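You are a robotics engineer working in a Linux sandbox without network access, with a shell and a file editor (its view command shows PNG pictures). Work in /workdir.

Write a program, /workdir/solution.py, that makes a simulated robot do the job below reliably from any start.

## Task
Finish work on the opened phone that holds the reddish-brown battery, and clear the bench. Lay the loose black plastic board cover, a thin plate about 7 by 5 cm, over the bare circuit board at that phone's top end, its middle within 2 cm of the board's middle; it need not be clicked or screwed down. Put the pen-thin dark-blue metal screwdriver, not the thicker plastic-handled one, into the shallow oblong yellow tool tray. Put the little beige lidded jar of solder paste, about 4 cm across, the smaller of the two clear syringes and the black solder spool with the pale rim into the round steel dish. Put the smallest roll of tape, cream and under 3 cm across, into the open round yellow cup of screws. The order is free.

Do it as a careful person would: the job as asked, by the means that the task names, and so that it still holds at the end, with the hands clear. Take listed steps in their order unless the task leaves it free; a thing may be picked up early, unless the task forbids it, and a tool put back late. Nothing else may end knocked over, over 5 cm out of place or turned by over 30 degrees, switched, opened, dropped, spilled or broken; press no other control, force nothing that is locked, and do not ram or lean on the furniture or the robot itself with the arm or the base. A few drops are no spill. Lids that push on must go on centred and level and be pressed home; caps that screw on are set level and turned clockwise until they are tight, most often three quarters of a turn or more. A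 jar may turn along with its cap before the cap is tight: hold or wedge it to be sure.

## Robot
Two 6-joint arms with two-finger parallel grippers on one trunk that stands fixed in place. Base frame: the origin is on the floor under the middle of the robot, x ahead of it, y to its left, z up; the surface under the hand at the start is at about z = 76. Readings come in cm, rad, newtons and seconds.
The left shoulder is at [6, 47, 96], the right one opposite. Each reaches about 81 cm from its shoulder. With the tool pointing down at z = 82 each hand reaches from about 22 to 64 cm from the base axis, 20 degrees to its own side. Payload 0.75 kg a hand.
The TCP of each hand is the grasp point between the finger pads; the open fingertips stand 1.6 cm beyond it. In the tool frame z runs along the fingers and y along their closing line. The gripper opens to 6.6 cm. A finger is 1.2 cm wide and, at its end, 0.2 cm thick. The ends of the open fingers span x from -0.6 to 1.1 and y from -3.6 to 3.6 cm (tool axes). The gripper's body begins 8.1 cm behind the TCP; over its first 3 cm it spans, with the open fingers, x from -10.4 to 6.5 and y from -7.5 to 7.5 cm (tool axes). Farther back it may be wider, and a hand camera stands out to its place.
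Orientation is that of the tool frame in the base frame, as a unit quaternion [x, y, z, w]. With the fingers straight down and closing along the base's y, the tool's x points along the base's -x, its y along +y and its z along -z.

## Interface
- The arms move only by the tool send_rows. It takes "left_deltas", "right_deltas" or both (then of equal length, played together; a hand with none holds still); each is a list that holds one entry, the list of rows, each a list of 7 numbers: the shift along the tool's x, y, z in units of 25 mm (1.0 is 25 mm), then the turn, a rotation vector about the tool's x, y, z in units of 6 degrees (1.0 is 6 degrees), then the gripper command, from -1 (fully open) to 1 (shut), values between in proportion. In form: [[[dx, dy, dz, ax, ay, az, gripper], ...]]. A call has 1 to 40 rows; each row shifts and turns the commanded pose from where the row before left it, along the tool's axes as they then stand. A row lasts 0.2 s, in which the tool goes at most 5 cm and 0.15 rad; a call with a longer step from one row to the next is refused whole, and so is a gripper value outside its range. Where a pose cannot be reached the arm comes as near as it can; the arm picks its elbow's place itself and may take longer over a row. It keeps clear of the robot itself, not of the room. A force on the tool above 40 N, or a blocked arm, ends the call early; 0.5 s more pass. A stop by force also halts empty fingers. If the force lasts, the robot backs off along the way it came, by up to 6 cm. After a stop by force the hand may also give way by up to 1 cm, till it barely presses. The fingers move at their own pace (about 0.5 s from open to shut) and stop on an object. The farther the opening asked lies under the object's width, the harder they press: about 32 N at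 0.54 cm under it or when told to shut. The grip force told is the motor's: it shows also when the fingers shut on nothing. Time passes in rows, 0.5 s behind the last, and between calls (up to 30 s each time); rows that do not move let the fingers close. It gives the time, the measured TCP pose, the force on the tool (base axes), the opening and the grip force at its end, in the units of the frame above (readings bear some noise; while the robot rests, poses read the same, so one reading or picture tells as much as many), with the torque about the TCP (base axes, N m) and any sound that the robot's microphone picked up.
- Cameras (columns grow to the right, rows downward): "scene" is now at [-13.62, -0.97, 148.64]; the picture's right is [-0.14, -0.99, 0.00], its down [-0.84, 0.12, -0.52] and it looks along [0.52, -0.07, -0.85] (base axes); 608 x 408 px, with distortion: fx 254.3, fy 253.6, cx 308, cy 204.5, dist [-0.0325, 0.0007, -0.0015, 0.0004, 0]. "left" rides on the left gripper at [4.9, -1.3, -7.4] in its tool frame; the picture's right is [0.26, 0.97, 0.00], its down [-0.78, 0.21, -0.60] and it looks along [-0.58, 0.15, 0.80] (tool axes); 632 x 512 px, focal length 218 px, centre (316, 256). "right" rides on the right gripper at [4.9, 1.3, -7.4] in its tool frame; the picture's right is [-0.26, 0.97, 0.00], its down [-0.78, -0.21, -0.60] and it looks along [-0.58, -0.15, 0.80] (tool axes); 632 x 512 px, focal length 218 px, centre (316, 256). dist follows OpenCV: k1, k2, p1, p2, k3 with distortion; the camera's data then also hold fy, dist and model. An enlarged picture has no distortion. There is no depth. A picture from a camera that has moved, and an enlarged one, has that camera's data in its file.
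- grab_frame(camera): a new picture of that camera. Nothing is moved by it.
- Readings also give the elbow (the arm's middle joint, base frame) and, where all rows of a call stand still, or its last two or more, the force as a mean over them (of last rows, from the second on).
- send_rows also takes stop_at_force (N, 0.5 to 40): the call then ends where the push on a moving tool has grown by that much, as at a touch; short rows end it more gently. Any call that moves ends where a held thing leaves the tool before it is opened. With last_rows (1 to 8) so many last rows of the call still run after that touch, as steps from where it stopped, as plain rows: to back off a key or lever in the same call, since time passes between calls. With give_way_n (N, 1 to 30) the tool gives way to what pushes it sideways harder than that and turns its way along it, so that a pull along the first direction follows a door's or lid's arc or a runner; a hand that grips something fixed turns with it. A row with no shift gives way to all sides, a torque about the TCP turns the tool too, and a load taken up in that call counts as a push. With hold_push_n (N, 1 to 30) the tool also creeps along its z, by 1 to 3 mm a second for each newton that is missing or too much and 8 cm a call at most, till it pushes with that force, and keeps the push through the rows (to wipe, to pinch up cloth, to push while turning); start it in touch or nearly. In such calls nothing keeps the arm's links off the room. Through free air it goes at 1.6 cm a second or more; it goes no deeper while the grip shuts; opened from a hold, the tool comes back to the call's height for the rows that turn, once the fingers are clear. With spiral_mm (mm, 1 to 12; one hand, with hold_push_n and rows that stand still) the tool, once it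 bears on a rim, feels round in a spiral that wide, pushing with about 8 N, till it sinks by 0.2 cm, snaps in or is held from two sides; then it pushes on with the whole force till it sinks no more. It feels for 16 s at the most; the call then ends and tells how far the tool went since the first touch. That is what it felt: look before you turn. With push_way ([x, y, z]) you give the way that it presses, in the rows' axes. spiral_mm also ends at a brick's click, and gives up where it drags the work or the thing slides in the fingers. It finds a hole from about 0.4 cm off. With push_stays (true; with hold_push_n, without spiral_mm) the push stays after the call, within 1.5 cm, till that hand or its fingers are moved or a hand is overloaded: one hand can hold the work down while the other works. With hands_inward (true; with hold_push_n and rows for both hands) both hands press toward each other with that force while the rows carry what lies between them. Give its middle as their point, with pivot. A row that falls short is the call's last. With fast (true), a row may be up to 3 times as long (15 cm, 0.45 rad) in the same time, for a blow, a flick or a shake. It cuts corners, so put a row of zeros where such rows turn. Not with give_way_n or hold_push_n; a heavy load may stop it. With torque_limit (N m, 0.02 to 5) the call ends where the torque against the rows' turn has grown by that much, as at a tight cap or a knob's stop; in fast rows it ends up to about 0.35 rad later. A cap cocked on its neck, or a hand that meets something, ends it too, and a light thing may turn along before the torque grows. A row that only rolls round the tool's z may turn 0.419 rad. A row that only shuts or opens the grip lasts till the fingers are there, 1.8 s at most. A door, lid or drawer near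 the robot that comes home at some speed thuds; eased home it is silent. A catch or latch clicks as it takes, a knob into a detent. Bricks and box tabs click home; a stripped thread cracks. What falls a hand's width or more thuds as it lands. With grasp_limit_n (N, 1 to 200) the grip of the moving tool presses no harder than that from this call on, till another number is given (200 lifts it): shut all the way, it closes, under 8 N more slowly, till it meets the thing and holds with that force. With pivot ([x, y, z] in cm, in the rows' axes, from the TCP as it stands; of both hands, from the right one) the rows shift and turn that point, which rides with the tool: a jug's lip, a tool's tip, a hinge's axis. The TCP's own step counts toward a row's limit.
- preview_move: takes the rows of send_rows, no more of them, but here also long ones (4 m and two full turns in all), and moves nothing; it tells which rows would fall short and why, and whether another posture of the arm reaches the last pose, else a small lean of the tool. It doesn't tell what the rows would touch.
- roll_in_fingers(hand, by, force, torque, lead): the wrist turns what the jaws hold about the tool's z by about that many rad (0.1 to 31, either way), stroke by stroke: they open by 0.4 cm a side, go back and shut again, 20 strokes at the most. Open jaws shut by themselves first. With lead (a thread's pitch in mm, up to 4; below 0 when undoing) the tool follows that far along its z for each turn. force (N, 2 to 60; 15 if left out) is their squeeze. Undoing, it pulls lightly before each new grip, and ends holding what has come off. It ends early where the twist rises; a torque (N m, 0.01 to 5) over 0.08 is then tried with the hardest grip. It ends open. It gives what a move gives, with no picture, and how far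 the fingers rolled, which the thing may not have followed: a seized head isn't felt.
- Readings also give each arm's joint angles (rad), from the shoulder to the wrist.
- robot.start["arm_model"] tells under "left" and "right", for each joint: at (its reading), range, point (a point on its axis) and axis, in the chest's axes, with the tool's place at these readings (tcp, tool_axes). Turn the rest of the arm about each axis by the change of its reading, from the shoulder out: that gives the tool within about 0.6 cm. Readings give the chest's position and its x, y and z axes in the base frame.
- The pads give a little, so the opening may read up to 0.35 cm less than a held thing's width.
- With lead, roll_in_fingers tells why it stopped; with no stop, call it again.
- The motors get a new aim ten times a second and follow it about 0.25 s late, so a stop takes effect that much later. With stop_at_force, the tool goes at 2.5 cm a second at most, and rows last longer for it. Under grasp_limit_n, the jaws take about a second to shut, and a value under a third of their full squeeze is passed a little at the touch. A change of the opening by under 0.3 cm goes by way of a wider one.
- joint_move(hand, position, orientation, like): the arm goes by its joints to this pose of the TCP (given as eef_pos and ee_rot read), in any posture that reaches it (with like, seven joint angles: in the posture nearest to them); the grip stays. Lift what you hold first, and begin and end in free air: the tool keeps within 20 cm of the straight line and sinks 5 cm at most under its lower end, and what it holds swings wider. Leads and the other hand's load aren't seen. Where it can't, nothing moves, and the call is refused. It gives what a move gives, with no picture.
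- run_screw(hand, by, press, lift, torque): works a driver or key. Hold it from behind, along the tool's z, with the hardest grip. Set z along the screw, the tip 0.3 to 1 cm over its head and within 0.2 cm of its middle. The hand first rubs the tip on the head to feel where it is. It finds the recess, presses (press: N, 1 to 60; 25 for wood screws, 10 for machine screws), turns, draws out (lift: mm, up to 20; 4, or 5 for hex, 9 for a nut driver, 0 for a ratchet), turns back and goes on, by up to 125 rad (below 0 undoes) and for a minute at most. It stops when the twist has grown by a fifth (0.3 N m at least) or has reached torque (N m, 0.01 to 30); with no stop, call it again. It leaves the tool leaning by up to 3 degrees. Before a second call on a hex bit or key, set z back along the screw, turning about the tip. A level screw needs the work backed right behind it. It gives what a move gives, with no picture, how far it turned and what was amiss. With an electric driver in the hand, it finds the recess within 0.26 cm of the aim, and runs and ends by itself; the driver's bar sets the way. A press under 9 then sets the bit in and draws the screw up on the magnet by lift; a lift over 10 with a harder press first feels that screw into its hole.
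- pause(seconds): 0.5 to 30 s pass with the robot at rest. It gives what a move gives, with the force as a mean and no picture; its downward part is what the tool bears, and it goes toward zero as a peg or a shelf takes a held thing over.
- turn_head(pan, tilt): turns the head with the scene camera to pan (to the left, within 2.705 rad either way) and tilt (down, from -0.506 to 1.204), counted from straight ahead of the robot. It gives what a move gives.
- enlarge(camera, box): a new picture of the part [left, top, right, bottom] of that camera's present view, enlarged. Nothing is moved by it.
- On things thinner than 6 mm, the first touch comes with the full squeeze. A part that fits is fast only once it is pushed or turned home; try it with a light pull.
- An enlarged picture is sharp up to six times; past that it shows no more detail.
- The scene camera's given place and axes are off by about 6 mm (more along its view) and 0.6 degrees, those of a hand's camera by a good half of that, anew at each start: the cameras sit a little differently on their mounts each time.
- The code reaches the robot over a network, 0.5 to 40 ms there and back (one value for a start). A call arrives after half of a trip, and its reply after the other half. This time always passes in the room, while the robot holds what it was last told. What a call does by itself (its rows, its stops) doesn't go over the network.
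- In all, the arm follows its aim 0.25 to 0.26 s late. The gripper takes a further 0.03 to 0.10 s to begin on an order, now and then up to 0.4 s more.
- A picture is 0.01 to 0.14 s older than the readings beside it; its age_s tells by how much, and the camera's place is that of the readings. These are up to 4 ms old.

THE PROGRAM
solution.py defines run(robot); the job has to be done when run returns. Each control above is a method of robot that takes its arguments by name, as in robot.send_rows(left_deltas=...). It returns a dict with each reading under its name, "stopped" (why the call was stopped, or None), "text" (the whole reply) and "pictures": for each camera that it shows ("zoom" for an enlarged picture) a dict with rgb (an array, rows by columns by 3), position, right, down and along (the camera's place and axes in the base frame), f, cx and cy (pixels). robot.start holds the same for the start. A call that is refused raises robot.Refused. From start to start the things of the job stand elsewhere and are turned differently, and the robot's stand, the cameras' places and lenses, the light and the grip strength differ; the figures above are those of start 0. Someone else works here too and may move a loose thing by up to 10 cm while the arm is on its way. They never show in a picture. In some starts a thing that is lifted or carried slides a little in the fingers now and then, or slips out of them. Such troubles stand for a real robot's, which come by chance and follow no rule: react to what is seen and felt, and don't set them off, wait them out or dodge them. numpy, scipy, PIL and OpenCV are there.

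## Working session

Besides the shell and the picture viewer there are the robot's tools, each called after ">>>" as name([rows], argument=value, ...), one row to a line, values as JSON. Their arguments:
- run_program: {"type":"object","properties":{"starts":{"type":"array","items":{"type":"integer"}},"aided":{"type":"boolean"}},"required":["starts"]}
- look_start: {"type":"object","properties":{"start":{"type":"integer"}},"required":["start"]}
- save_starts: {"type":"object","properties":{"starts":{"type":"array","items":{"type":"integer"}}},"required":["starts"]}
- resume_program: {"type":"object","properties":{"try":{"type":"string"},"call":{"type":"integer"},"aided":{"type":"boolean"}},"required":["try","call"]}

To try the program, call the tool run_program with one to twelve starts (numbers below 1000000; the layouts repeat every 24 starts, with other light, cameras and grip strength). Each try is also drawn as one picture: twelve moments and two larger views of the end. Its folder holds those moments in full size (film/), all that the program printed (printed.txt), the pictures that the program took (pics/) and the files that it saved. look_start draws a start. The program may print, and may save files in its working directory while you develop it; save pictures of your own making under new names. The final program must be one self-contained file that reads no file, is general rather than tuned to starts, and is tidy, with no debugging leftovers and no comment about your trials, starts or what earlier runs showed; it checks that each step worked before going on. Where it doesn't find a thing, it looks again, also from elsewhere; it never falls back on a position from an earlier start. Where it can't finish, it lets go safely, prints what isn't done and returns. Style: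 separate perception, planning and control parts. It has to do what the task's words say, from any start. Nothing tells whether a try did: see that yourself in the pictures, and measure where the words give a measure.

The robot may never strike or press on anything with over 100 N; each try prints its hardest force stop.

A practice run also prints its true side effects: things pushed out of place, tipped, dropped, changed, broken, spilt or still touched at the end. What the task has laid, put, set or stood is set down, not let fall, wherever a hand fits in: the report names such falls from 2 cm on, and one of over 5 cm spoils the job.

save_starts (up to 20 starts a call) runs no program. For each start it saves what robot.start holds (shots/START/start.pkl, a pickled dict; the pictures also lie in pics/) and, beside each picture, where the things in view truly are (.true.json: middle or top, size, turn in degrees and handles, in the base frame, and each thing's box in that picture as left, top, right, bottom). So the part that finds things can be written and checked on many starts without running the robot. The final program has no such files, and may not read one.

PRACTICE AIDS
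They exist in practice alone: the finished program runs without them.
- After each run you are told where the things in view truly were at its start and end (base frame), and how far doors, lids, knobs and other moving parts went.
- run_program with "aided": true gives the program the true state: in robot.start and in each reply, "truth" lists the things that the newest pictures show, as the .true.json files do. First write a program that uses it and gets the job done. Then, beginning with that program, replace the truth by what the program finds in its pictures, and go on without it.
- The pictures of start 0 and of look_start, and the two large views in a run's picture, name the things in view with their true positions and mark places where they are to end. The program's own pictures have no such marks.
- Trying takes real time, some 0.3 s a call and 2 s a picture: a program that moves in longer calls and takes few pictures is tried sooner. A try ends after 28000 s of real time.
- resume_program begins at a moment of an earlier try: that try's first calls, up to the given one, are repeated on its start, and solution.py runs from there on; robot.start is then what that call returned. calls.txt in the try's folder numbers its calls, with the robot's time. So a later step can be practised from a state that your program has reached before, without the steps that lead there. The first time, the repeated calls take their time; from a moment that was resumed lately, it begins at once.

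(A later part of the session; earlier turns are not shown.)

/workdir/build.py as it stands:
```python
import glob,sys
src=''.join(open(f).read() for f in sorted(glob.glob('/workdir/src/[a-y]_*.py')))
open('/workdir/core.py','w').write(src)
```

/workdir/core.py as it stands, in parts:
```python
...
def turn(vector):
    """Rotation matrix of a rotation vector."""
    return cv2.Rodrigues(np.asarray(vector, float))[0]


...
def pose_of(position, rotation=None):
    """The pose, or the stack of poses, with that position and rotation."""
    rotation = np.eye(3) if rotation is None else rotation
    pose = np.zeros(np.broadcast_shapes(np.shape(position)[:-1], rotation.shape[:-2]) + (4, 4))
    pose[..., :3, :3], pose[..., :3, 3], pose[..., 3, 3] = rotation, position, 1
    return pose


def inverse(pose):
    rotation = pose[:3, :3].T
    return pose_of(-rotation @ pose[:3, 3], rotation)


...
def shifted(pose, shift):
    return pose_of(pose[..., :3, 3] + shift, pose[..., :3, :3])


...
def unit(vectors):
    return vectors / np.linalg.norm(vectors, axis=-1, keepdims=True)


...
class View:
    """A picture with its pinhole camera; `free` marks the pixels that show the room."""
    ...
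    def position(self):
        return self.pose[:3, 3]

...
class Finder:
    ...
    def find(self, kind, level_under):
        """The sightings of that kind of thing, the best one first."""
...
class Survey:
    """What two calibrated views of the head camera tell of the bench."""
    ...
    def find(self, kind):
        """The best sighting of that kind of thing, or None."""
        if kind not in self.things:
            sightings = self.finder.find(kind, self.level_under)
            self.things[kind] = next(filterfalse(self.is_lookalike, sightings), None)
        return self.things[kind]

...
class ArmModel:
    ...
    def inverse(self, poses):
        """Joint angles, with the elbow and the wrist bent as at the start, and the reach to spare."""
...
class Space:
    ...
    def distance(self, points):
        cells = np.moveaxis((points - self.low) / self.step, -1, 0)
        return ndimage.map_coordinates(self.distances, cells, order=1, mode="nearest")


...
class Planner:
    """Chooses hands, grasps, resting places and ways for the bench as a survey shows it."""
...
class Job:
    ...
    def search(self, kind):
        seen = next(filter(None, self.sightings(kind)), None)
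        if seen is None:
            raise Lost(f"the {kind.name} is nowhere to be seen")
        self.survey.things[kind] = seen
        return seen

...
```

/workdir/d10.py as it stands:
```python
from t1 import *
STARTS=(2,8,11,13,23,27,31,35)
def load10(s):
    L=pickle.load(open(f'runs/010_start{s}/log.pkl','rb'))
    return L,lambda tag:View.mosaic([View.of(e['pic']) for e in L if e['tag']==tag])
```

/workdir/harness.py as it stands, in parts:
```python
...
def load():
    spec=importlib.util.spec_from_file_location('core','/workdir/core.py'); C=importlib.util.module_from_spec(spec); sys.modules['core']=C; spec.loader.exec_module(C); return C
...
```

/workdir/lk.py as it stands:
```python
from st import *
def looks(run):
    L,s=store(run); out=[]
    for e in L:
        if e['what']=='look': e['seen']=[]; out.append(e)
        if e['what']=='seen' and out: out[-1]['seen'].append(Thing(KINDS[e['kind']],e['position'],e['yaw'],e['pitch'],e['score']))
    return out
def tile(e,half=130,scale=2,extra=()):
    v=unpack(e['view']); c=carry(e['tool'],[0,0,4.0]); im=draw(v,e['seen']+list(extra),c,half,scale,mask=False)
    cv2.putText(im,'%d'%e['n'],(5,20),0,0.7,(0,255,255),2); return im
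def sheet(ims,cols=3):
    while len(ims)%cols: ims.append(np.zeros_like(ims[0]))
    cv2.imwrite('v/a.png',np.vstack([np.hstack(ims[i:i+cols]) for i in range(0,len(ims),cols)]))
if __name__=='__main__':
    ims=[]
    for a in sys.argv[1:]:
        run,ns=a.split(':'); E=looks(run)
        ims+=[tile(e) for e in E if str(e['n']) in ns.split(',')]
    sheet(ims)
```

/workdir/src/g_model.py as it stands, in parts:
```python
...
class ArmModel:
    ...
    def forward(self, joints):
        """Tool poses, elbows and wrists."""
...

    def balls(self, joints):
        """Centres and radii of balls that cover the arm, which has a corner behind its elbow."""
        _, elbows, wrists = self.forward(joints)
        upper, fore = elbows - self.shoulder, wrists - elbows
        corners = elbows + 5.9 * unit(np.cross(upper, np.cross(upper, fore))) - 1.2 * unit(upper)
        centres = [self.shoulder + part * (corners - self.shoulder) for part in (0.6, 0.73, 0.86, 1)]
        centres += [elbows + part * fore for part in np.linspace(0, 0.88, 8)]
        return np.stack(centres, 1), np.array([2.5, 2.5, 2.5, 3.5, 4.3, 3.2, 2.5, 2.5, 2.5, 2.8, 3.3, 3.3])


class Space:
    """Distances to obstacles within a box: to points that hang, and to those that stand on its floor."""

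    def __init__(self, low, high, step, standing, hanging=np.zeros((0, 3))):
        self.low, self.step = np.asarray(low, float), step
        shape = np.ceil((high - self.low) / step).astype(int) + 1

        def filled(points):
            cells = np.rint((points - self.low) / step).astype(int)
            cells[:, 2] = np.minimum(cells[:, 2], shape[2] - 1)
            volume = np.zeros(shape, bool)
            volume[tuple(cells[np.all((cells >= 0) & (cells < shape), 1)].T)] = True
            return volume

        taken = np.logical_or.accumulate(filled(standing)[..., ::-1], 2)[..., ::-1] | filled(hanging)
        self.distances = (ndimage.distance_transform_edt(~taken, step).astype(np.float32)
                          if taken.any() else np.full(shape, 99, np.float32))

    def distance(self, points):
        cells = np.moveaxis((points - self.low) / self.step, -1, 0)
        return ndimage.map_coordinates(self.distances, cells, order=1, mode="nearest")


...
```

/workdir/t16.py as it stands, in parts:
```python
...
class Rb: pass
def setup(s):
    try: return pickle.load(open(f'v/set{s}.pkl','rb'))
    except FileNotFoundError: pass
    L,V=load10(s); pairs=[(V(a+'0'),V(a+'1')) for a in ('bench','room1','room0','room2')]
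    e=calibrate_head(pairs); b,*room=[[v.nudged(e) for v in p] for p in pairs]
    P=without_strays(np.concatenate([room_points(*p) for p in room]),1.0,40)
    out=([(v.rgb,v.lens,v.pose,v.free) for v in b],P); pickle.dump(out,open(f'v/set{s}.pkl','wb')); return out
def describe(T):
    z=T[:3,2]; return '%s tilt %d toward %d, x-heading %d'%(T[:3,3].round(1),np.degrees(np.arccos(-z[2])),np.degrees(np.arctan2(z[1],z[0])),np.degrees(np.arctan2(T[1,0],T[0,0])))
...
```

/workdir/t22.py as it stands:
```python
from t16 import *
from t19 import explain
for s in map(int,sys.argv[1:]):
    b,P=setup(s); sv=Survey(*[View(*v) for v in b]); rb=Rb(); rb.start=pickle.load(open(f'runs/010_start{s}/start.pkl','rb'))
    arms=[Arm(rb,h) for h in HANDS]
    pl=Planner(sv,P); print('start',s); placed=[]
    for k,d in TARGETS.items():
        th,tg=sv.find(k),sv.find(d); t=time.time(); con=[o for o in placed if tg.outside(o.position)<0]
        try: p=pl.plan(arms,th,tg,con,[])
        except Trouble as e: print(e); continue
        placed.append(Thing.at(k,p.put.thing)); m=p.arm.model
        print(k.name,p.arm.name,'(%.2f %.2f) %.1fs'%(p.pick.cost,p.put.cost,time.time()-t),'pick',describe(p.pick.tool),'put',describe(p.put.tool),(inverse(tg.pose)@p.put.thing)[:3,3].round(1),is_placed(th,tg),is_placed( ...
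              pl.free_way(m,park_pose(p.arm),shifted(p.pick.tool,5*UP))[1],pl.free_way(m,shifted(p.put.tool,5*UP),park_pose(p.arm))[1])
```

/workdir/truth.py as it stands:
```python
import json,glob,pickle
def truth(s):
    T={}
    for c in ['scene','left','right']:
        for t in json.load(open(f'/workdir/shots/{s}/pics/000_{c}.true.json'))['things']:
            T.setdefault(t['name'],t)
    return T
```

```bash
cd /workdir; python3 build.py; cat st.py t16.py t19.py t25.py; awk '/ATTEMPT small syringe/,/ATTEMPT solder spool/' runs/013_start0/log.txt | cut -c1-200 | head -70
```

```text
from t1 import *
import glob
def unpack(p): return View(cv2.imdecode(p[0],1),p[1],p[2],cv2.imdecode(p[3],0))
def store(run):
    d=glob.glob(f'/workdir/runs/{run}*')[0]; f=open(d+'/store.pkl','rb'); L=[]
    while True:
        try: L.append(pickle.load(f))
        except EOFError: break
    return L,pickle.load(open(d+'/start.pkl','rb'))
def show(im,g=.7): return (255*(im/255.)**g).astype(np.uint8)[...,::-1].copy()
def surveys(L): return [e for e in L if e['what']=='survey']
def top(e,c=(41,4),h=(19,25),step=0.05,z=76.5):
    return show(unpack(e['views'][0]).top_view(Grid(c,h,step),z)[0][::-1,::-1])
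KINDS={k.name:k for k in (COVER,SCREWDRIVER,SYRINGE,TAPE,SPOOL,JAR,PHONE,TRAY,DISH,CUP)}
def draw(view,things,centre=None,half=110,scale=3,mask=False):
    im=show(view.rgb)
    if mask: im[view.free==0]//=2
    if centre is None: o=np.zeros(2); crop=im
    else:
        c=view.project(centre); o=np.rint(c-half); M=np.float32([[1,0,-o[0]],[0,1,-o[1]]]); crop=cv2.warpAffine(im,M,(2*half,2*half))
    crop=cv2.resize(crop,None,fx=scale,fy=scale,interpolation=cv2.INTER_CUBIC)
    for t,col in zip(things,[(0,255,0),(0,0,255),(255,0,255),(255,255,0)]):
        if t is None: continue
        P=view.project(t.outlines(np.zeros((1,5)),view.position)[0])
        for a,b in np.rint(((P-o+.5)*scale-.5)*16).astype(int): cv2.line(crop,tuple(a),tuple(b),col,1,cv2.LINE_AA,4)
    return crop
from d10 import *
from truth import truth
class Rb: pass
def setup(s):
    try: return pickle.load(open(f'v/set{s}.pkl','rb'))
    except FileNotFoundError: pass
    L,V=load10(s); pairs=[(V(a+'0'),V(a+'1')) for a in ('bench','room1','room0','room2')]
    e=calibrate_head(pairs); b,*room=[[v.nudged(e) for v in p] for p in pairs]
    P=without_strays(np.concatenate([room_points(*p) for p in room]),1.0,40)
    out=([(v.rgb,v.lens,v.pose,v.free) for v in b],P); pickle.dump(out,open(f'v/set{s}.pkl','wb')); return out
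def describe(T):
    z=T[:3,2]; return '%s tilt %d toward %d, x-heading %d'%(T[:3,3].round(1),np.degrees(np.arccos(-z[2])),np.degrees(np.arctan2(z[1],z[0])),np.degrees(np.arctan2(T[1,0],T[0,0])))
if __name__=='__main__':
  for s in map(int,sys.argv[1:]):
    b,P=setup(s); sv=Survey(*[View(*v) for v in b]); rb=Rb(); rb.start=pickle.load(open(f'runs/010_start{s}/start.pkl','rb'))
    arms=[Arm(rb,h) for h in HANDS]
    for a in arms:
        q=np.array(a.reading('joint angles'))[a.model.real]; q2,sp=a.model.inverse(a.read_pose); assert np.abs(q-q2).max()<0.005,(q,q2); assert pose_gap(a.model.forward(q2)[0],a.read_pose)[0]<0.02
    t=time.time(); pl=Planner(sv,P); print('start',s,time.time()-t); placed=[]
    for k,d in STEPS:
        th,tg=sv.find(k),sv.find(d); t=time.time()
        try: arm,pick,put=pl.transfer(arms,th,tg,[o for o in placed if tg.outside(o.position)<0])
        except Trouble as e: print(e); continue
        placed.append(Thing(k,put.thing[:3,3],np.arctan2(put.thing[1,0],put.thing[0,0])))
        print(k.name,arm.name,'cost %.2f (%.2f %.2f) %.1fs'%(pl.info,pick.cost,put.cost,time.time()-t)); print('    pick',describe(pick.tool),'| put',describe(put.tool),(put.thing[:3,3]-tg.position).round(1))
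        try: pl.free_way(arm,park_pose(arm),shifted(pick.tool,5*UP)); pl.free_way(arm,shifted(put.tool,5*UP),park_pose(arm))
        except Trouble as e: print(e)
from t16 import *
def explain(pl,arm,T,gap,space,lowest):
    P=carry(T,finger_points(gap)); d=space.distance(P); i=d.argmin()
    q,sp=arm.model.inverse(T[None]); C,R=arm.model.balls(q); a=(pl.space.distance(C)-R)[0]; H=carry(T,HAND_BALLS[:,:3]); h=pl.space.distance(H)-HAND_BALLS[:,3]
    return 'finger %.2f at %s low %.2f | arm %.1f #%d hand %.1f #%d play %.2f spare %.1f q %s'%(d.min(),P[i].round(1),P[:,2].min()-lowest,a.min(),a.argmin(),h.min(),h.argmin(),arm.model.play(q)[0],sp[0],q[0].round(2))
if __name__=='__main__':
  for s in map(int,sys.argv[1:]):
    b,P=setup(s); sv=Survey(*[View(*v) for v in b]); rb=Rb(); rb.start=pickle.load(open(f'runs/010_start{s}/start.pkl','rb'))
    arms=[Arm(rb,h) for h in HANDS]
    pl=Planner(sv,P); print('start',s); placed=[]
    for k,d in STEPS:
        th,tg=sv.find(k),sv.find(d); t=time.time(); con=[o for o in placed if tg.outside(o.position)<0]
        try: arm,pick,put=pl.transfer(arms,th,tg,con)
        except Trouble as e: print(e); continue
        placed.append(Thing(k,put.thing[:3,3],np.arctan2(put.thing[1,0],put.thing[0,0])))
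        print(k.name,arm.name,'cost %.2f (%.2f %.2f) %.1fs'%(pl.info,pick.cost,put.cost,time.time()-t))
        print('    pick',describe(pick.tool)); print('      ',explain(pl,arm,pick.tool,GRIPS[k].opening,near_space(th.position,th.level,pl.obstacles(th)),th.level))
        _,_,sp,lv=pl.resting_places(k,tg,con)
        print('    put',describe(put.tool),(put.thing[:3,3]-tg.position).round(1)); print('      ',explain(pl,arm,put.tool,GRIPS[k].release,sp,lv))
from st import *
from lk import looks
import json
class Rb: pass
def fixes(run,hand):
    L,s=store(run); d=glob.glob(f'runs/{run}*')[0]; rb=Rb(); rb.start=s; arm=Arm(rb,hand); cam=HandCamera(rb,arm)
    P=[e for e in L if e['what']=='room'][0]['points'].astype(float)
    S=surveys(L); SV={}
    E=[e for e in looks(run) if e['hand']==hand]; F=sorted(glob.glob(d+f'/pics/*_{hand}.json'))[1:]; out=[]
    for e,f in zip(E,F):
        c=json.load(open(f)); given=pose_of(c['position'],Rotation.from_matrix(np.column_stack([c[k] for k in ('right','down','along')])).as_matrix())
        q=arm.nominal.inverse(given@inverse(cam.given_mount))[0]
        if e['survey'] not in SV: SV={e['survey']:Survey(*[unpack(v) for v in S[e['survey']-1]['views']])}
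        v=replace(unpack(e['view']),free=cv2.imdecode(e['free'],0)); r=register(v,SV[e['survey']],False)
        if r is not None: out.append((e['n'],q,r.pose@inverse(cam.mount)))
    return arm,P,out
if __name__=='__main__':
  for run in sys.argv[2:]:
    try: arm,P,out=pickle.load(open(f'v/fix_{run}_{sys.argv[1]}.pkl','rb'))
    except FileNotFoundError:
        arm,P,out=fixes(run,sys.argv[1]); arm.robot=None; pickle.dump((arm,P,out),open(f'v/fix_{run}_{sys.argv[1]}.pkl','wb'))
    N,Q,T=map(np.array,zip(*out)); edge=P[(P[:,0]>22)&(P[:,0]<25.5)&(np.abs(P[:,1]-39)<2)&(P[:,2]>110)]; print('edge',np.percentile(edge,[3,50,97],axis=0).round(1).tolist())
    m=arm.nominal
    for i in range(len(N)):
        pred=pose_gap(m.forward(Q[i])[0],T[i]); a=max(0,i-11); m=arm.nominal.fitted(Q[a:i+1],T[a:i+1]); res=pose_gap(m.forward(Q[i])[0],T[i])
        _,el,wr=m.forward(Q[i]); ax=unit(np.cross(UP,wr-m.shoulder)); fw=np.cross(ax,UP); rel=np.array([23.6,37.8,0])-el
        print(N[i],'pred %.2f %.1f res %.2f %.1f'%(pred[0],np.degrees(pred[1]),res[0],np.degrees(res[1])),(arm.nominal.at-m.at).round(2),(m.shoulder-arm.nominal.shoulder).round(1),'edge from elbow: ahead %.1f side %.1f'%(rel@fw,rel@ax))
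[184 356] ATTEMPT small syringe 1
[184 356]   found solder spool [54.96  0.41 76.  ] yaw 0.0 pitch 0.0 sc 0.83 [0.83]
[184 356]   found solder paste jar [26.51 12.07 76.  ] yaw 0.0 pitch 0.0 sc 0.63 [0.63]
[184 356] PLAN small syringe right costs 0.53 0.55 pick [49.58 -0.11 78.48] tilt 26.5->51 xh 1.5 put [27.66 -3.94 77.87] tilt 0.0->0 xh -4.8 [0.   2.1  0.65] 4.5s
[185 384]   grip right (2.45,) -> 2.44 0.0 [  3.04 -26.39 104.23] tilt 1.0->91 xh -82.3 F [-0.6, -5.4, -1.6]
[186 390]   move right [49.58 -0.11 83.48] tilt 26.5->51 xh 1.5 off [-0.2  -0.25 -0.32] [-0.6  0.7  0.1] F [-18.0, -18.5, 2.5] gap 2.44
[187 390]   look right  (332, 286, 203) jump 0.01 0.1 res 0.03 0.3 at [49.37 -0.35 83.16] tilt 25.6->52 xh 1.8 0.7s
[187 390]   confirm small syringe [50.16  0.25 77.43] yaw 2.4 pitch 17.8 sc 0.65 | from small syringe [50.06  0.32 77.43] yaw 1.5 pitch 17.8 sc 0.66 [(187, [50.8, 0.3, 77.5], -88.0, 19)] 0.0s
[188 393]   move right [49.69 -0.18 79.98] tilt 26.5->52 xh 2.4 off [0.18 0.09 0.2 ] [ 0.2 -0.1 -0.1] F [-0.9, 0.6, 5.0] gap 2.44
[189 393]   look right  (250, 210, 140) jump 0.01 0.1 res 0.02 0.2 at [49.87 -0.09 80.18] tilt 26.7->52 xh 2.3 0.5s
[189 393]   confirm small syringe [50.13  0.29 77.43] yaw 2.0 pitch 17.8 sc 0.60 | from small syringe [50.16  0.25 77.43] yaw 2.4 pitch 17.8 sc 0.65 [(189, [50.8, 0.3, 77.5], -88.0, 19)] 0.0s
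[190 394]   move right [49.69 -0.18 79.98] tilt 26.5->52 xh 2.4 off [-0.03 -0.   -0.23] [ 0.1 -0.  -0. ] F [21.8, 21.1, -6.7] gap 2.44
[191 395]   move right [49.69 -0.18 79.98] tilt 26.5->52 xh 2.4 off [-0.1  -0.07 -0.26] [-0.1  0.2 -0. ] F [0.6, 1.4, -7.6] gap 2.44
[192 396]   move right [49.69 -0.18 79.98] tilt 26.5->52 xh 2.4 off [-0.1  -0.01 -0.16] [-0.   0.2  0.1] F [2.1, 3.2, -9.6] gap 2.44
[193 398]   move right [49.69 -0.18 78.48] tilt 26.5->52 xh 2.4 off [0.16 0.14 0.62] [ 0.6 -0.6  0.1] F [2.7, 3.5, 4.9] gap 2.44
[194 399]   move right [49.69 -0.18 78.48] tilt 26.5->52 xh 2.4 off [0.06 0.05 0.42] [ 0.2 -0.3  0.2] F [-14.6, -12.7, 2.9] gap 2.44
[195 400]   grip right (0, 12) -> 0.31 1.9 [49.81 -0.09 79.03] tilt 27.1->52 xh 2.7 F [0.5, -1.1, 0.6]
[196 401]   grip right (2.45,) -> 2.47 0.2 [49.79 -0.1  79.12] tilt 27.0->52 xh 2.8 F [-4.4, -4.3, -3.5]
[197 403]   move right [49.79 -0.1  84.12] tilt 27.0->52 xh 2.8 off [ 0.01 -0.08 -0.41] [-0.4  0.1  0. ] F [-1.8, -3.0, -8.1] gap 2.47
[198 403]   look right  (325, 275, 194) jump 0.01 0.1 res 0.02 0.2 at [49.79 -0.17 83.7 ] tilt 26.7->52 xh 2.9 0.7s
[198 403] TROUBLE in run : the fingers got no good hold of the small syringe
[198 403] TROUBLE in attempt : the fingers got no good hold of the small syringe
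[199 410]   move right [  3. -26. 104.] tilt 0.0->-81 xh -82.6 off [ 0.04 -0.17  0.33] [0.9 0.2 0.4] F [-2.0, 11.1, 6.8] gap 2.47
[211 414] SURVEY 8 gain [0.79 0.76 0.76] 1.2s
[211 414]   found steel dish [27.8  -6.06 76.  ] yaw 0.0 pitch 0.0 sc 0.73 [0.73]
[211 414]   found screw cup [41.23 23.6  76.  ] yaw 0.0 pitch 0.0 sc 0.24 [0.19, 0.24]
[211 414]   found opened phone [38.78 10.72 76.  ] yaw 324.2 pitch 0.0 sc 0.55 [0.55, 0.36]
[211 414]   found board cover [42.5   7.53 76.7 ] yaw 54.3 pitch 0.0 sc 0.52 [0.52, 0.11]
[211 414]   found screwdriver [41.94 -8.42 77.23] yaw 34.9 pitch 0.0 sc 0.53 [0.53, 0.4, 0.35, 0.3, 0.33]
[211 414]   found tool tray [41.74 -8.55 76.  ] yaw -0.3 pitch 0.0 sc 0.57 [0.57]
[211 414]   found small tape roll [42.11 24.22 76.5 ] yaw 0.0 pitch 0.0 sc 0.78 [0.78, 0.21, 0.21, 0.24, 0.17]
[211 414]   found small syringe [50.12  0.67 77.43] yaw 4.2 pitch 17.8 sc 0.66 [0.66, 0.33, 0.3, 0.12, 0.15]
[211 414] ATTEMPT small syringe 2
[211 414]   found solder spool [55.09  0.41 76.  ] yaw 0.0 pitch 0.0 sc 0.83 [0.83]
[211 414]   found solder paste jar [26.6  12.04 76.  ] yaw 0.0 pitch 0.0 sc 0.64 [0.64]
[211 414] PLAN small syringe right costs 0.56 0.66 pick [50.33  0.27 78.69] tilt 26.5->54 xh -175.8 put [29.79 -6.44 77.87] tilt 0.0->0 xh -111.2 [ 1.8  -0.9   0.65] 4.5s
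[212 439]   grip right (2.45,) -> 2.47 0.0 [  3.04 -26.36 104.27] tilt 0.9->103 xh -82.4 F [-1.1, -2.0, -5.2]
[213 445]   move right [50.33  0.27 83.69] tilt 26.5->54 xh -175.8 off [0.17 0.07 0.51] [ 0.4 -0.2 -0.5] F [4.5, 4.8, 5.6] gap 2.47
[214 445]   look right  (453, 321, 281) jump 0.01 0.0 res 0.07 0.2 at [50.5   0.35 84.2 ] tilt 26.9->53 xh -176.4 0.6s
[214 445]   confirm small syringe [50.21  0.62 77.43] yaw 3.7 pitch 17.8 sc 0.61 | from small syringe [50.12  0.67 77.43] yaw 4.2 pitch 17.8 sc 0.66 [(214, [50.9, 0.7, 77.5], -86.0, 18)] 0.0s
[215 448]   move right [50.41  0.22 80.19] tilt 26.5->53 xh -176.3 off [0.04 0.09 0.19] [ 0.4 -0.1  0. ] F [1.2, 2.2, 6.0] gap 2.47
[216 448]   look right  (268, 196, 186) jump 0.01 0.0 res 0.05 0.2 at [50.46  0.32 80.38] tilt 26.8->54 xh -176.4 0.4s
[216 448]   confirm small syringe [50.14  0.62 77.43] yaw 4.2 pitch 17.8 sc 0.68 | from small syringe [50.21  0.62 77.43] yaw 3.7 pitch 17.8 sc 0.61 [(216, [50.9, 0.7, 77.5], -86.0, 18)] 0.0s
[217 449]   move right [50.41  0.22 80.19] tilt 26.5->53 xh -176.3 off [0.04 0.07 0.14] [0.3 0.  0.2] F [3.7, 4.0, 4.3] gap 2.47
[218 450]   move right [50.41  0.22 80.19] tilt 26.5->53 xh -176.3 off [-0.03 -0.07 -0.17] [-0.2  0.1 -0. ] F [-10.7, -13.6, 3.0] gap 2.47
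[219 451]   move right [50.41  0.22 80.19] tilt 26.5->53 xh -176.3 off [0.05 0.1  0.16] [ 0.  0. -0.] F [-8.4, -7.8, -5.8] gap 2.47
[220 453]   move right [50.41  0.22 78.69] tilt 26.5->53 xh -176.3 off [0.06 0.15 0.27] [ 0.3 -0.1  0. ] F [6.4, 5.4, 4.9] gap 2.47
[221 454]   move right [50.41  0.22 78.69] tilt 26.5->53 xh -176.3 off [0.08 0.03 0.04] [-0.1 -0.2  0.1] F [-7.8, -9.0, 3.7] gap 2.47
[222 455]   grip right (0, 12) -> 0.83 10.9 [50.6   0.34 78.96] tilt 26.8->53 xh -176.1 F [6.2, 7.0, -0.5]
[223 462]   move right [29.89 -6.19 83.3 ] tilt 0.4->75 xh -111.0 off [ 0.06  0.01 -0.03] [ 0.1 -0.2 -0.1] F [6.8, 10.3, -6.4] gap 0.82
[224 462]   look right  (255, 163, 210) jump 0.05 0.1 res 0.05 0.3 at [29.95 -6.23 83.25] tilt 0.5->53 xh -111.1 0.7s
[224 462]   inhand true [ 0.19 -0.01  1.55] expected [ 0.03 -0.    1.37] -21.0 26
[224 462]   confirm steel dish [27.78 -6.02 76.  ] yaw 0.0 pitch 0.0 sc 0.75 | from steel dish [27.8  -6.06 76.  ] yaw 0.0 pitch 0.0 sc 0.73 [(224, [27.8, -6.1, 77.8], -167.0, 0)] 0.0s
[225 465]   move right [29.89 -6.19 78.12] tilt 0.4->75 xh -111.0 off [0.13 0.18 0.33] [ 0.5 -0.3  0. ] F [4.5, 6.2, 9.1] gap 0.83
[226 466]   grip right (1.5,) -> 1.54 0.1 [30.01 -5.99 78.43] tilt 1.0->60 xh -110.9 F [3.6, 5.1, -1.6]
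[227 468]   move right [30.01 -5.99 83.43] tilt 1.0->60 xh -110.9 off [-0.06 -0.11 -0.21] [-0.2  0.1  0. ] F [-1.4, -3.2, -9.8] gap 1.54
[228 468]   look right  (280, 188, 240) jump 0.03 0.1 res 0.04 0.3 at [29.95 -6.13 83.21] tilt 0.8->52 xh -110.9 0.6s
[229 474]   move right [  3. -26. 104.] tilt 0.0->-80 xh -82.6 off [ 0.01 -0.07  0.2 ] [ 0.6 -0.  -0.2] F [-0.1, 12.5, 5.8] gap 1.54
[241 478] SURVEY 9 gain [0.79 0.76 0.76] 1.2s
[241 478]   found steel dish [27.83 -6.06 76.  ] yaw 0.0 pitch 0.0 sc 0.73 [0.73]
[241 478]   found screw cup [41.23 23.62 76.  ] yaw 0.0 pitch 0.0 sc 0.25 [0.19, 0.25]
[241 478]   found opened phone [38.76 10.72 76.  ] yaw 324.2 pitch 0.0 sc 0.55 [0.55, 0.36]
[241 478]   found board cover [42.48  7.53 76.7 ] yaw 54.3 pitch 0.0 sc 0.51 [0.51]
[241 478]   found screwdriver [41.94 -8.45 77.2 ] yaw 35.2 pitch 0.0 sc 0.53 [0.53, 0.4, 0.35, 0.34, 0.32]
[241 478]   found tool tray [41.74 -8.56 76.  ] yaw -0.3 pitch 0.0 sc 0.58 [0.58]
[241 478]   found small tape roll [42.11 24.23 76.5 ] yaw 0.0 pitch 0.0 sc 0.79 [0.79, 0.22, 0.2, 0.18, 0.24]
[241 478]   found small syringe NONE [0.32, 0.29, 0.15, 0.23, 0.15]
[241 478]   found solder spool [55.08  0.41 76.  ] yaw 0.0 pitch 0.0 sc 0.83 [0.83]
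[241 478] ATTEMPT solder spool 1
```

```bash
cd /workdir; ls runs/013_start0; sed -n 185,196p runs/013_start0/calls.txt | cut -c1-300; ls *.py
```

```text
calls.txt
film
film.png
log.txt
pics
printed.txt
solution.py
start.pkl
store.pkl
185 384.2 s send_rows
186 390.4 s send_rows
187 390.4 s grab_frame
188 392.9 s send_rows
189 393.0 s grab_frame
190 394.4 s send_rows
191 395.4 s send_rows
192 396.3 s send_rows
193 397.7 s send_rows
194 398.8 s send_rows
195 400.1 s send_rows
196 401.3 s send_rows
build.py
core.py
d10.py
dev.py
fr.py
harness.py
lk.py
plot.py
reg0.py
solution.py
st.py
t1.py
t10.py
t11.py
t12.py
t13.py
t14.py
t15.py
t16.py
t17.py
t18.py
t19.py
t2.py
t20.py
t21.py
t22.py
t23.py
t24.py
t25.py
t26.py
t27.py
t3.py
t4.py
t5.py
t6.py
t7.py
t8.py
t9.py
truth.py
```

```bash
cd /workdir; cat > t28.py <<'E'
import re,sys,numpy as np
np.set_printoptions(precision=2,suppress=True)
for run in sys.argv[1:]:
    last=None
    for l in open(f'runs/{run}/log.txt'):
        v=[np.array(x.replace(',',' ').split(),float) for x in re.findall(r'\[([-0-9. ,e]+)\]',l)]
        if ' move ' in l: last=(v[1]+v[2],v[2],v[-1])
        elif ' grip ' in l and last is not None and v[1][2]<90:
            print(run[-1],l.split()[0],l.split()[3],re.search(r'\(.*?\)',l).group(),'off',last[1],'then moved',v[1]-last[0],'Fz',last[2][2],v[-1][2]); last=None
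E
python3 t28.py 013_start0 013_start1 013_start3
```

```text
0 [60 left (0, 12) off [ 0.05 -0.02  0.47] then moved [ 0.38  0.01 -0.13] Fz 13.7 8.7
0 [102 left (0, 12) off [-0.04  0.15  0.35] then moved [ 0.04 -0.14 -0.01] Fz 10.0 10.4
0 [109 left (5.55,) off [-0.05  0.1  -0.04] then moved [-0.02 -0.01 -0.1 ] Fz 4.7 -2.7
0 [134 right (0, 15) off [-0.    0.11  0.17] then moved [-0.01 -0.06 -0.06] Fz 5.1 -0.4
0 [141 right (1.4500000000000002,) off [-0.   -0.05  0.18] then moved [0.02 0.03 0.  ] Fz 4.9 -1.3
0 [164 left (0, 10) off [-0.03  0.12 -0.17] then moved [-0.03 -0.03 -0.02] Fz 5.4 -0.8
0 [169 left (3.21,) off [-0.02 -0.08 -0.08] then moved [-0.08 -0.03 -0.1 ] Fz 5.2 -1.7
0 [195 right (0, 12) off [0.06 0.05 0.42] then moved [0.06 0.04 0.13] Fz 2.9 0.6
0 [222 right (0, 12) off [0.08 0.03 0.04] then moved [0.11 0.09 0.23] Fz 3.7 -0.5
0 [226 right (1.5,) off [0.13 0.18 0.33] then moved [-0.01  0.02 -0.02] Fz 9.1 -1.6
0 [249 right (0, 15) off [ 0.05 -0.07  0.  ] then moved [ 0.02  0.07 -0.02] Fz 2.9 -0.5
0 [255 right (4.6,) off [0.03 0.07 0.17] then moved [0.03 0.04 0.  ] Fz 8.3 -1.0
0 [277 left (0, 15) off [ 0.1   0.06 -0.  ] then moved [ 0.01 -0.07 -0.01] Fz 6.1 -0.2
0 [281 left (3.95,) off [ 0.1  -0.06  0.19] then moved [-0.    0.04 -0.01] Fz 5.9 -1.1
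1 [60 left (0, 12) off [-0.05 -0.06  0.21] then moved [ 0.29 -0.02 -0.03] Fz 8.9 8.2
1 [65 left (5.55,) off [-0.04 -0.02  0.  ] then moved [-0.07  0.06 -0.03] Fz 3.5 -1.7
1 [88 right (0, 15) off [0.03 0.02 0.19] then moved [ 0.03 -0.02  0.01] Fz 4.7 -0.7
1 [94 right (1.4500000000000002,) off [0.03 0.04 0.18] then moved [0.03 0.01 0.  ] Fz 5.0 -0.9
1 [116 left (0, 10) off [-0.01  0.13 -0.17] then moved [ 0.02 -0.01 -0.03] Fz 5.0 -0.9
1 [119 left (0, 10) off [ 0.03 -0.09  0.05] then moved [0.   0.01 0.02] Fz -6.1 -0.4
1 [145 left (0, 10) off [ 0.04 -0.01  0.06] then moved [ 0.02  0.04 -0.  ] Fz 4.3 -1.6
1 [148 left (0, 10) off [ 0.06 -0.08  0.07] then moved [-0.32  0.17 -0.23] Fz -7.7 -1.5
1 [171 left (0, 10) off [-0.02  0.14 -0.18] then moved [ 0.03 -0.04  0.  ] Fz 4.9 0.1
1 [197 right (0, 12) off [ 0.   -0.1   0.12] then moved [ 0.02 -0.04 -0.1 ] Fz 5.8 -0.2
1 [201 right (1.5,) off [-0.01  0.04  0.25] then moved [0.   0.02 0.  ] Fz 9.0 -1.8
1 [223 right (0, 15) off [-0.06 -0.01  0.14] then moved [-0.01 -0.04 -0.23] Fz 5.4 -0.3
1 [229 right (4.6,) off [0.03 0.12 0.05] then moved [-0.02 -0.01 -0.01] Fz 6.9 -2.1
1 [251 right (0, 15) off [-0.07 -0.04 -0.1 ] then moved [-0.08 -0.05 -0.03] Fz 4.6 -0.2
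1 [257 right (3.95,) off [ 0.   -0.06  0.13] then moved [ 0.03 -0.08 -0.01] Fz 8.4 -0.6
3 [41 right (0, 12) off [-0.01  0.05  0.29] then moved [0.06 0.09 0.01] Fz 9.7 9.9
3 [45 right (5.55,) off [-0.08 -0.06  0.02] then moved [ 0.01  0.01 -0.07] Fz 5.0 -1.7
3 [67 right (0, 15) off [-0.07  0.05 -0.1 ] then moved [-0.06  0.06 -0.  ] Fz 3.0 -0.7
3 [93 right (0, 15) off [-0.06  0.08  0.12] then moved [-0.03 -0.02 -0.06] Fz 5.5 0.1
3 [99 right (1.4500000000000002,) off [ 0.02 -0.04  0.05] then moved [-0.03 -0.02 -0.13] Fz 4.6 -1.3
3 [121 right (0, 10) off [0.   0.   0.01] then moved [0.02 0.03 0.01] Fz 5.0 0.1
3 [126 right (3.21,) off [0.02 0.03 0.24] then moved [ 0.   -0.07 -0.12] Fz 5.7 -1.6
3 [148 right (0, 12) off [-0.06 -0.06 -0.09] then moved [ 0.02 -0.04  0.  ] Fz 4.9 1.1
3 [153 right (1.5,) off [ 0.06 -0.    0.09] then moved [ 0.09 -0.08  0.01] Fz 11.0 2.6
3 [177 right (0, 15) off [-0.16 -0.23 -0.21] then moved [-0.    0.   -0.02] Fz 4.8 0.0
3 [183 right (4.6,) off [0.06 0.12 0.35] then moved [-0.05 -0.07 -0.34] Fz 14.4 -4.9
3 [205 right (0, 15) off [-0.07 -0.06 -0.08] then moved [-0.04  0.01 -0.01] Fz 5.3 -0.4
3 [210 right (3.95,) off [0.02 0.1  0.15] then moved [-0.04 -0.09 -0.07] Fz 12.6 -1.1
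```

```bash
cd /workdir; python3 - <<'E'
import re
p='src/g_model.py'; s=open(p).read()
old=s[s.index('    def balls(self, joints):'):s.index('class Space:')]
new='''    def balls(self, joints):
        """Centres and radii of balls that cover the arm, whose elbow sits in a wide, cranked fork."""
        _, elbows, wrists = self.forward(joints)
        upper, fore = elbows - self.shoulder, wrists - elbows
        across = unit(np.cross(upper, fore))
        crank = 5.9 * unit(np.cross(upper, across)) - 1.2 * unit(upper)
        balls = [(self.shoulder + part * (upper + crank), 2.5) for part in (0.6, 0.73, 0.86)]
        balls += [(elbows + part * crank + side * across, 2.3)
                  for part in (0.1, 0.55, 1.0) for side in (-4.4, 0, 4.4)]
        balls += [(elbows + index / 8 * fore, radius)
                  for index, radius in enumerate((4.3, 3.2, 2.5, 2.5, 2.5, 2.8, 3.3, 3.3))]
        centres, radii = zip(*balls)
        return np.stack(centres, 1), np.array(radii)


'''
open(p,'w').write(s.replace(old,new))
E
python3 build.py; time python3 t22.py 2 8 11 13 23 27 31 35 2>&1 | grep -E "start|cover|tape|no hand|False$|False True$" | cut -c1-220
```

```text
start 2
board cover left (0.48 1.01) 1.2s pick [30.   3.4 77.4] tilt 10 toward 90, x-heading 90 put [42.4  6.9 78.6] tilt 10 toward 55, x-heading 55 [ 5.1 -0.5  1.2] False True True True
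small tape roll left (0.94 2.89) 3.6s pick [36.1  0.5 78. ] tilt 32 toward -24, x-heading 156 put [41.3 23.6 80. ] tilt 33 toward 48, x-heading -131 [0.3 0.3 2. ] False True True True
start 8
board cover right (1.12 2.01) 1.2s pick [29.9 -1.  77.5] tilt 10 toward 90, x-heading -89 put [42.7  2.4 78.7] tilt 10 toward 55, x-heading -124 [ 5.1 -0.5  1.2] False True True True
no hand can bring the small tape roll to the screw cup
start 11
board cover left (0.48 0.92) 1.3s pick [29.9  3.4 77.4] tilt 10 toward 89, x-heading 89 put [42.3  7.  78.6] tilt 10 toward 55, x-heading 55 [ 5.1 -0.5  1.2] False True True True
small tape roll left (0.54 2.83) 4.5s pick [36.   0.5 78. ] tilt 32 toward -24, x-heading 156 put [41.2 23.7 80. ] tilt 33 toward 48, x-heading -131 [0.3 0.3 2. ] False True True True
start 13
board cover left (0.00 1.45) 1.1s pick [29.9  3.6 77.4] tilt 0 toward 0, x-heading 90 put [42.4  7.1 78.6] tilt 0 toward 0, x-heading 55 [ 5.1 -0.5  1.2] False True True True
small tape roll left (0.45 2.83) 4.7s pick [36.   0.4 78. ] tilt 32 toward -11, x-heading 168 put [41.2 23.6 80. ] tilt 33 toward 48, x-heading -131 [0.3 0.3 2. ] False True True True
solder paste jar right (0.38 0.39) 2.1s pick [26.5 11.3 79.2] tilt 20 toward 96, x-heading 96 put [25.4 -8.6 79.3] tilt 19 toward 168, x-heading 168 [-2.4  0.   0.2] False True True False
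start 23
board cover right (0.60 2.09) 1.3s pick [29.8 -0.8 77.5] tilt 10 toward 90, x-heading -89 put [42.6  2.5 78.7] tilt 10 toward 55, x-heading -124 [ 5.1 -0.5  1.2] False True True True
no hand can bring the small tape roll to the screw cup
start 27
board cover right (0.50 0.74) 1.5s pick [29.9 -5.9 77.5] tilt 10 toward 90, x-heading -89 put [42.6 -2.7 78.7] tilt 10 toward 54, x-heading -125 [ 5.1 -0.5  1.2] False True True True
small tape roll right (0.70 2.80) 5.3s pick [35.9 -9.4 78. ] tilt 39 toward -35, x-heading 144 put [40.8 13.3 80. ] tilt 39 toward 60, x-heading -119 [0. 0. 2.] False True True True
start 31
board cover right (0.48 2.12) 1.7s pick [29.9 -0.8 77.5] tilt 10 toward 90, x-heading -89 put [42.7  2.5 78.7] tilt 10 toward 55, x-heading -124 [ 5.1 -0.5  1.2] False True True True
no hand can bring the small tape roll to the screw cup
start 35
board cover left (0.48 0.94) 1.5s pick [29.9  3.5 77.4] tilt 10 toward 90, x-heading 90 put [42.3  7.  78.6] tilt 10 toward 55, x-heading 55 [ 5.1 -0.5  1.2] False True True True
small tape roll left (0.77 2.87) 4.9s pick [35.9  0.6 78. ] tilt 38 toward -24, x-heading 156 put [41.5 23.9 80. ] tilt 39 toward 48, x-heading -132 [0.6 0.6 2. ] False True True True
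real	5m33.035s
user	5m34.592s
sys	0m5.333s
```

```bash
cd /workdir; cat > t29.py <<'E'
from t16 import *
for s in map(int,sys.argv[1:]):
    b,P=setup(s); sv=Survey(*[View(*v) for v in b]); rb=Rb(); rb.start=pickle.load(open(f'runs/010_start{s}/start.pkl','rb'))
    arms=[Arm(rb,h) for h in HANDS]; pl=Planner(sv,P); cup=sv.find(CUP); print('start',s,cup.position.round(1))
    e=P[(P[:,0]>21)&(P[:,0]<26)&(P[:,1]>25)&(P[:,1]<45)&(P[:,2]>100)]; print('edge',np.percentile(e,[1,50,99],axis=0).round(1).tolist())
    for arm in arms:
        m=arm.model
        for tilt in (0,10,20,27,33,39,45):
            row=[]
            for h in np.radians(np.arange(-180,180,30)):
                R=turn(h*UP)@turn([0,-np.radians(tilt),0])@DOWN
                T=pose_of(cup.position+4*UP,R); T=np.array([T,shifted(T,5*UP)])
                q,sp=m.inverse(T); C,Rr=m.balls(q); a=(pl.space.distance(C)-Rr)
                row.append('%5.1f/%-2d'%(a.min(),a.min(0).argmin()) if sp.min()>0 else '   out  ')
                if arm.name=='right': row[-1]='%5.1f   '%sp.min()
            print(arm.name[0],'%2d'%tilt,' '.join(row))
    print(describe(T[0]))
E
python3 t29.py 8 2
```

```text
start 8 [41.1 18.6 76. ]
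edge [[23.2, 33.0, 100.8], [24.1, 33.9, 123.9], [25.9, 36.0, 137.4]]
l  0  -3.0/12  -3.0/12  -3.0/12  -3.0/12  -3.0/12  -3.0/12  -3.0/12  -3.0/12  -3.0/12  -3.0/12  -3.0/12  -3.0/12
l 10  -4.1/12  -4.2/12  -4.3/12  -3.7/12  -2.9/13  -2.6/17  -2.6/17  -2.1/5   -2.0/16  -2.5/12  -3.1/12  -3.9/12
l 20  -4.2/12  -4.0/12  -3.7/12  -3.7/12  -3.1/13  -3.1/18  -1.8/18  -2.1/5   -2.2/5   -2.3/8   -2.4/12  -3.6/12
l 27  -4.2/12  -2.6/12  -3.2/12  -3.5/12  -3.0/19  -3.2/18  -0.8/5   -1.1/5   -1.6/5   -2.2/8   -1.9/5   -2.6/12
l 33  -4.0/12  -2.5/14  -2.8/12  -3.3/18  -2.6/13  -3.3/19  -0.4/5   -0.4/5   -1.0/5   -2.3/8   -2.8/13  -2.3/14
l 39  -4.2/12  -2.5/15  -2.8/17  -2.9/18  -2.5/17  -2.7/19  -0.2/5    0.1/5   -0.4/8   -2.0/11  -2.5/13  -2.9/13
l 45  -4.2/12  -2.3/15  -3.3/18  -3.3/19  -3.3/18  -1.5/19   0.0/5    0.9/5    0.2/11  -1.1/11  -2.8/12  -3.2/13
r  0 -14.4    -14.4    -14.4    -14.4    -14.4    -14.4    -14.4    -14.4    -14.4    -14.4    -14.4    -14.4   
r 10 -16.0    -17.3    -17.8    -17.4    -16.2    -14.5    -12.8    -11.4    -10.9    -11.3    -12.6    -14.3   
r 20 -17.7    -20.1    -21.0    -20.3    -18.0    -14.8    -11.3     -8.6     -7.5     -8.3    -10.9    -14.3   
r 27 -18.8    -21.9    -23.2    -22.2    -19.3    -15.0    -10.3     -6.7     -5.1     -6.3     -9.8    -14.4   
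r 33 -19.7    -23.5    -24.9    -23.8    -20.3    -15.2     -9.6     -5.1     -3.2     -4.7     -9.0    -14.5   
r 39 -20.6    -24.9    -26.5    -25.2    -21.3    -15.4     -8.9     -3.7     -1.4     -3.2     -8.2    -14.6   
r 45 -21.5    -26.2    -28.0    -26.6    -22.2    -15.7     -8.4     -2.4      0.2     -1.8     -7.5    -14.8   
[41.1 18.6 80. ] tilt 45 toward 150, x-heading -29
start 2 [41.2 23.6 76. ]
edge [[22.2, 37.9, 100.7], [24.0, 38.8, 122.7], [25.9, 40.8, 136.0]]
l  0  -2.3/17  -2.3/17  -2.3/17  -2.3/17  -2.3/17  -2.3/17  -2.3/17  -2.3/17  -2.3/17  -2.3/17  -2.3/17  -2.3/17
l 10  -2.5/12  -3.1/12  -3.3/18  -3.3/18  -2.6/18  -2.8/18  -2.0/5   -1.6/5   -2.2/5   -2.2/5   -2.3/5   -2.2/16
l 20  -2.8/12  -4.2/12  -4.0/12  -3.2/12  -3.1/19  -2.9/19  -0.8/5   -0.7/5   -0.8/5   -1.7/8   -2.1/8   -2.4/15
l 27  -2.5/15  -4.0/12  -4.3/12  -4.3/12  -2.2/5   -2.8/19  -0.2/5   -0.0/5   -0.1/8   -1.0/8   -2.0/11  -2.5/14
l 33  -2.2/12  -4.3/12  -4.3/12  -4.3/12  -2.4/15  -1.5/19   0.2/5    0.7/5    0.7/5   -0.2/11  -1.9/11  -2.4/14
l 39  -2.4/2   -4.1/12  -3.2/12  -3.7/12  -2.8/13  -0.8/5    0.7/5    1.7/5    1.3/11  -0.0/11  -0.7/11  -3.1/13
l 45  -2.4/2   -3.8/12  -2.8/17  -4.0/12  -3.4/12  -0.9/5    1.0/5    2.3/8    1.9/8    0.9/11  -0.1/13  -3.2/13
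r  0 -18.8    -18.8    -18.8    -18.8    -18.8    -18.8    -18.8    -18.8    -18.8    -18.8    -18.8    -18.8   
r 10 -20.4    -21.7    -22.2    -21.9    -20.7    -19.1    -17.3    -15.9    -15.3    -15.7    -16.9    -18.6   
r 20 -21.9    -24.4    -25.5    -24.8    -22.6    -19.4    -15.9    -13.1    -11.9    -12.7    -15.1    -18.6   
r 27 -23.0    -26.3    -27.6    -26.8    -23.9    -19.6    -15.0    -11.2     -9.6    -10.6    -14.0    -18.6   
r 33 -23.9    -27.8    -29.3    -28.3    -25.0    -19.9    -14.3     -9.7     -7.7     -9.0    -13.1    -18.6   
r 39 -24.8    -29.2    -31.0    -29.8    -26.0    -20.2    -13.7     -8.3     -5.9     -7.4    -12.3    -18.7   
r 45 -25.6    -30.5    -32.4    -31.2    -26.9    -20.5    -13.1     -7.0     -4.3     -6.0    -11.5    -18.8   
[41.2 23.6 80. ] tilt 45 toward 150, x-heading -29
```

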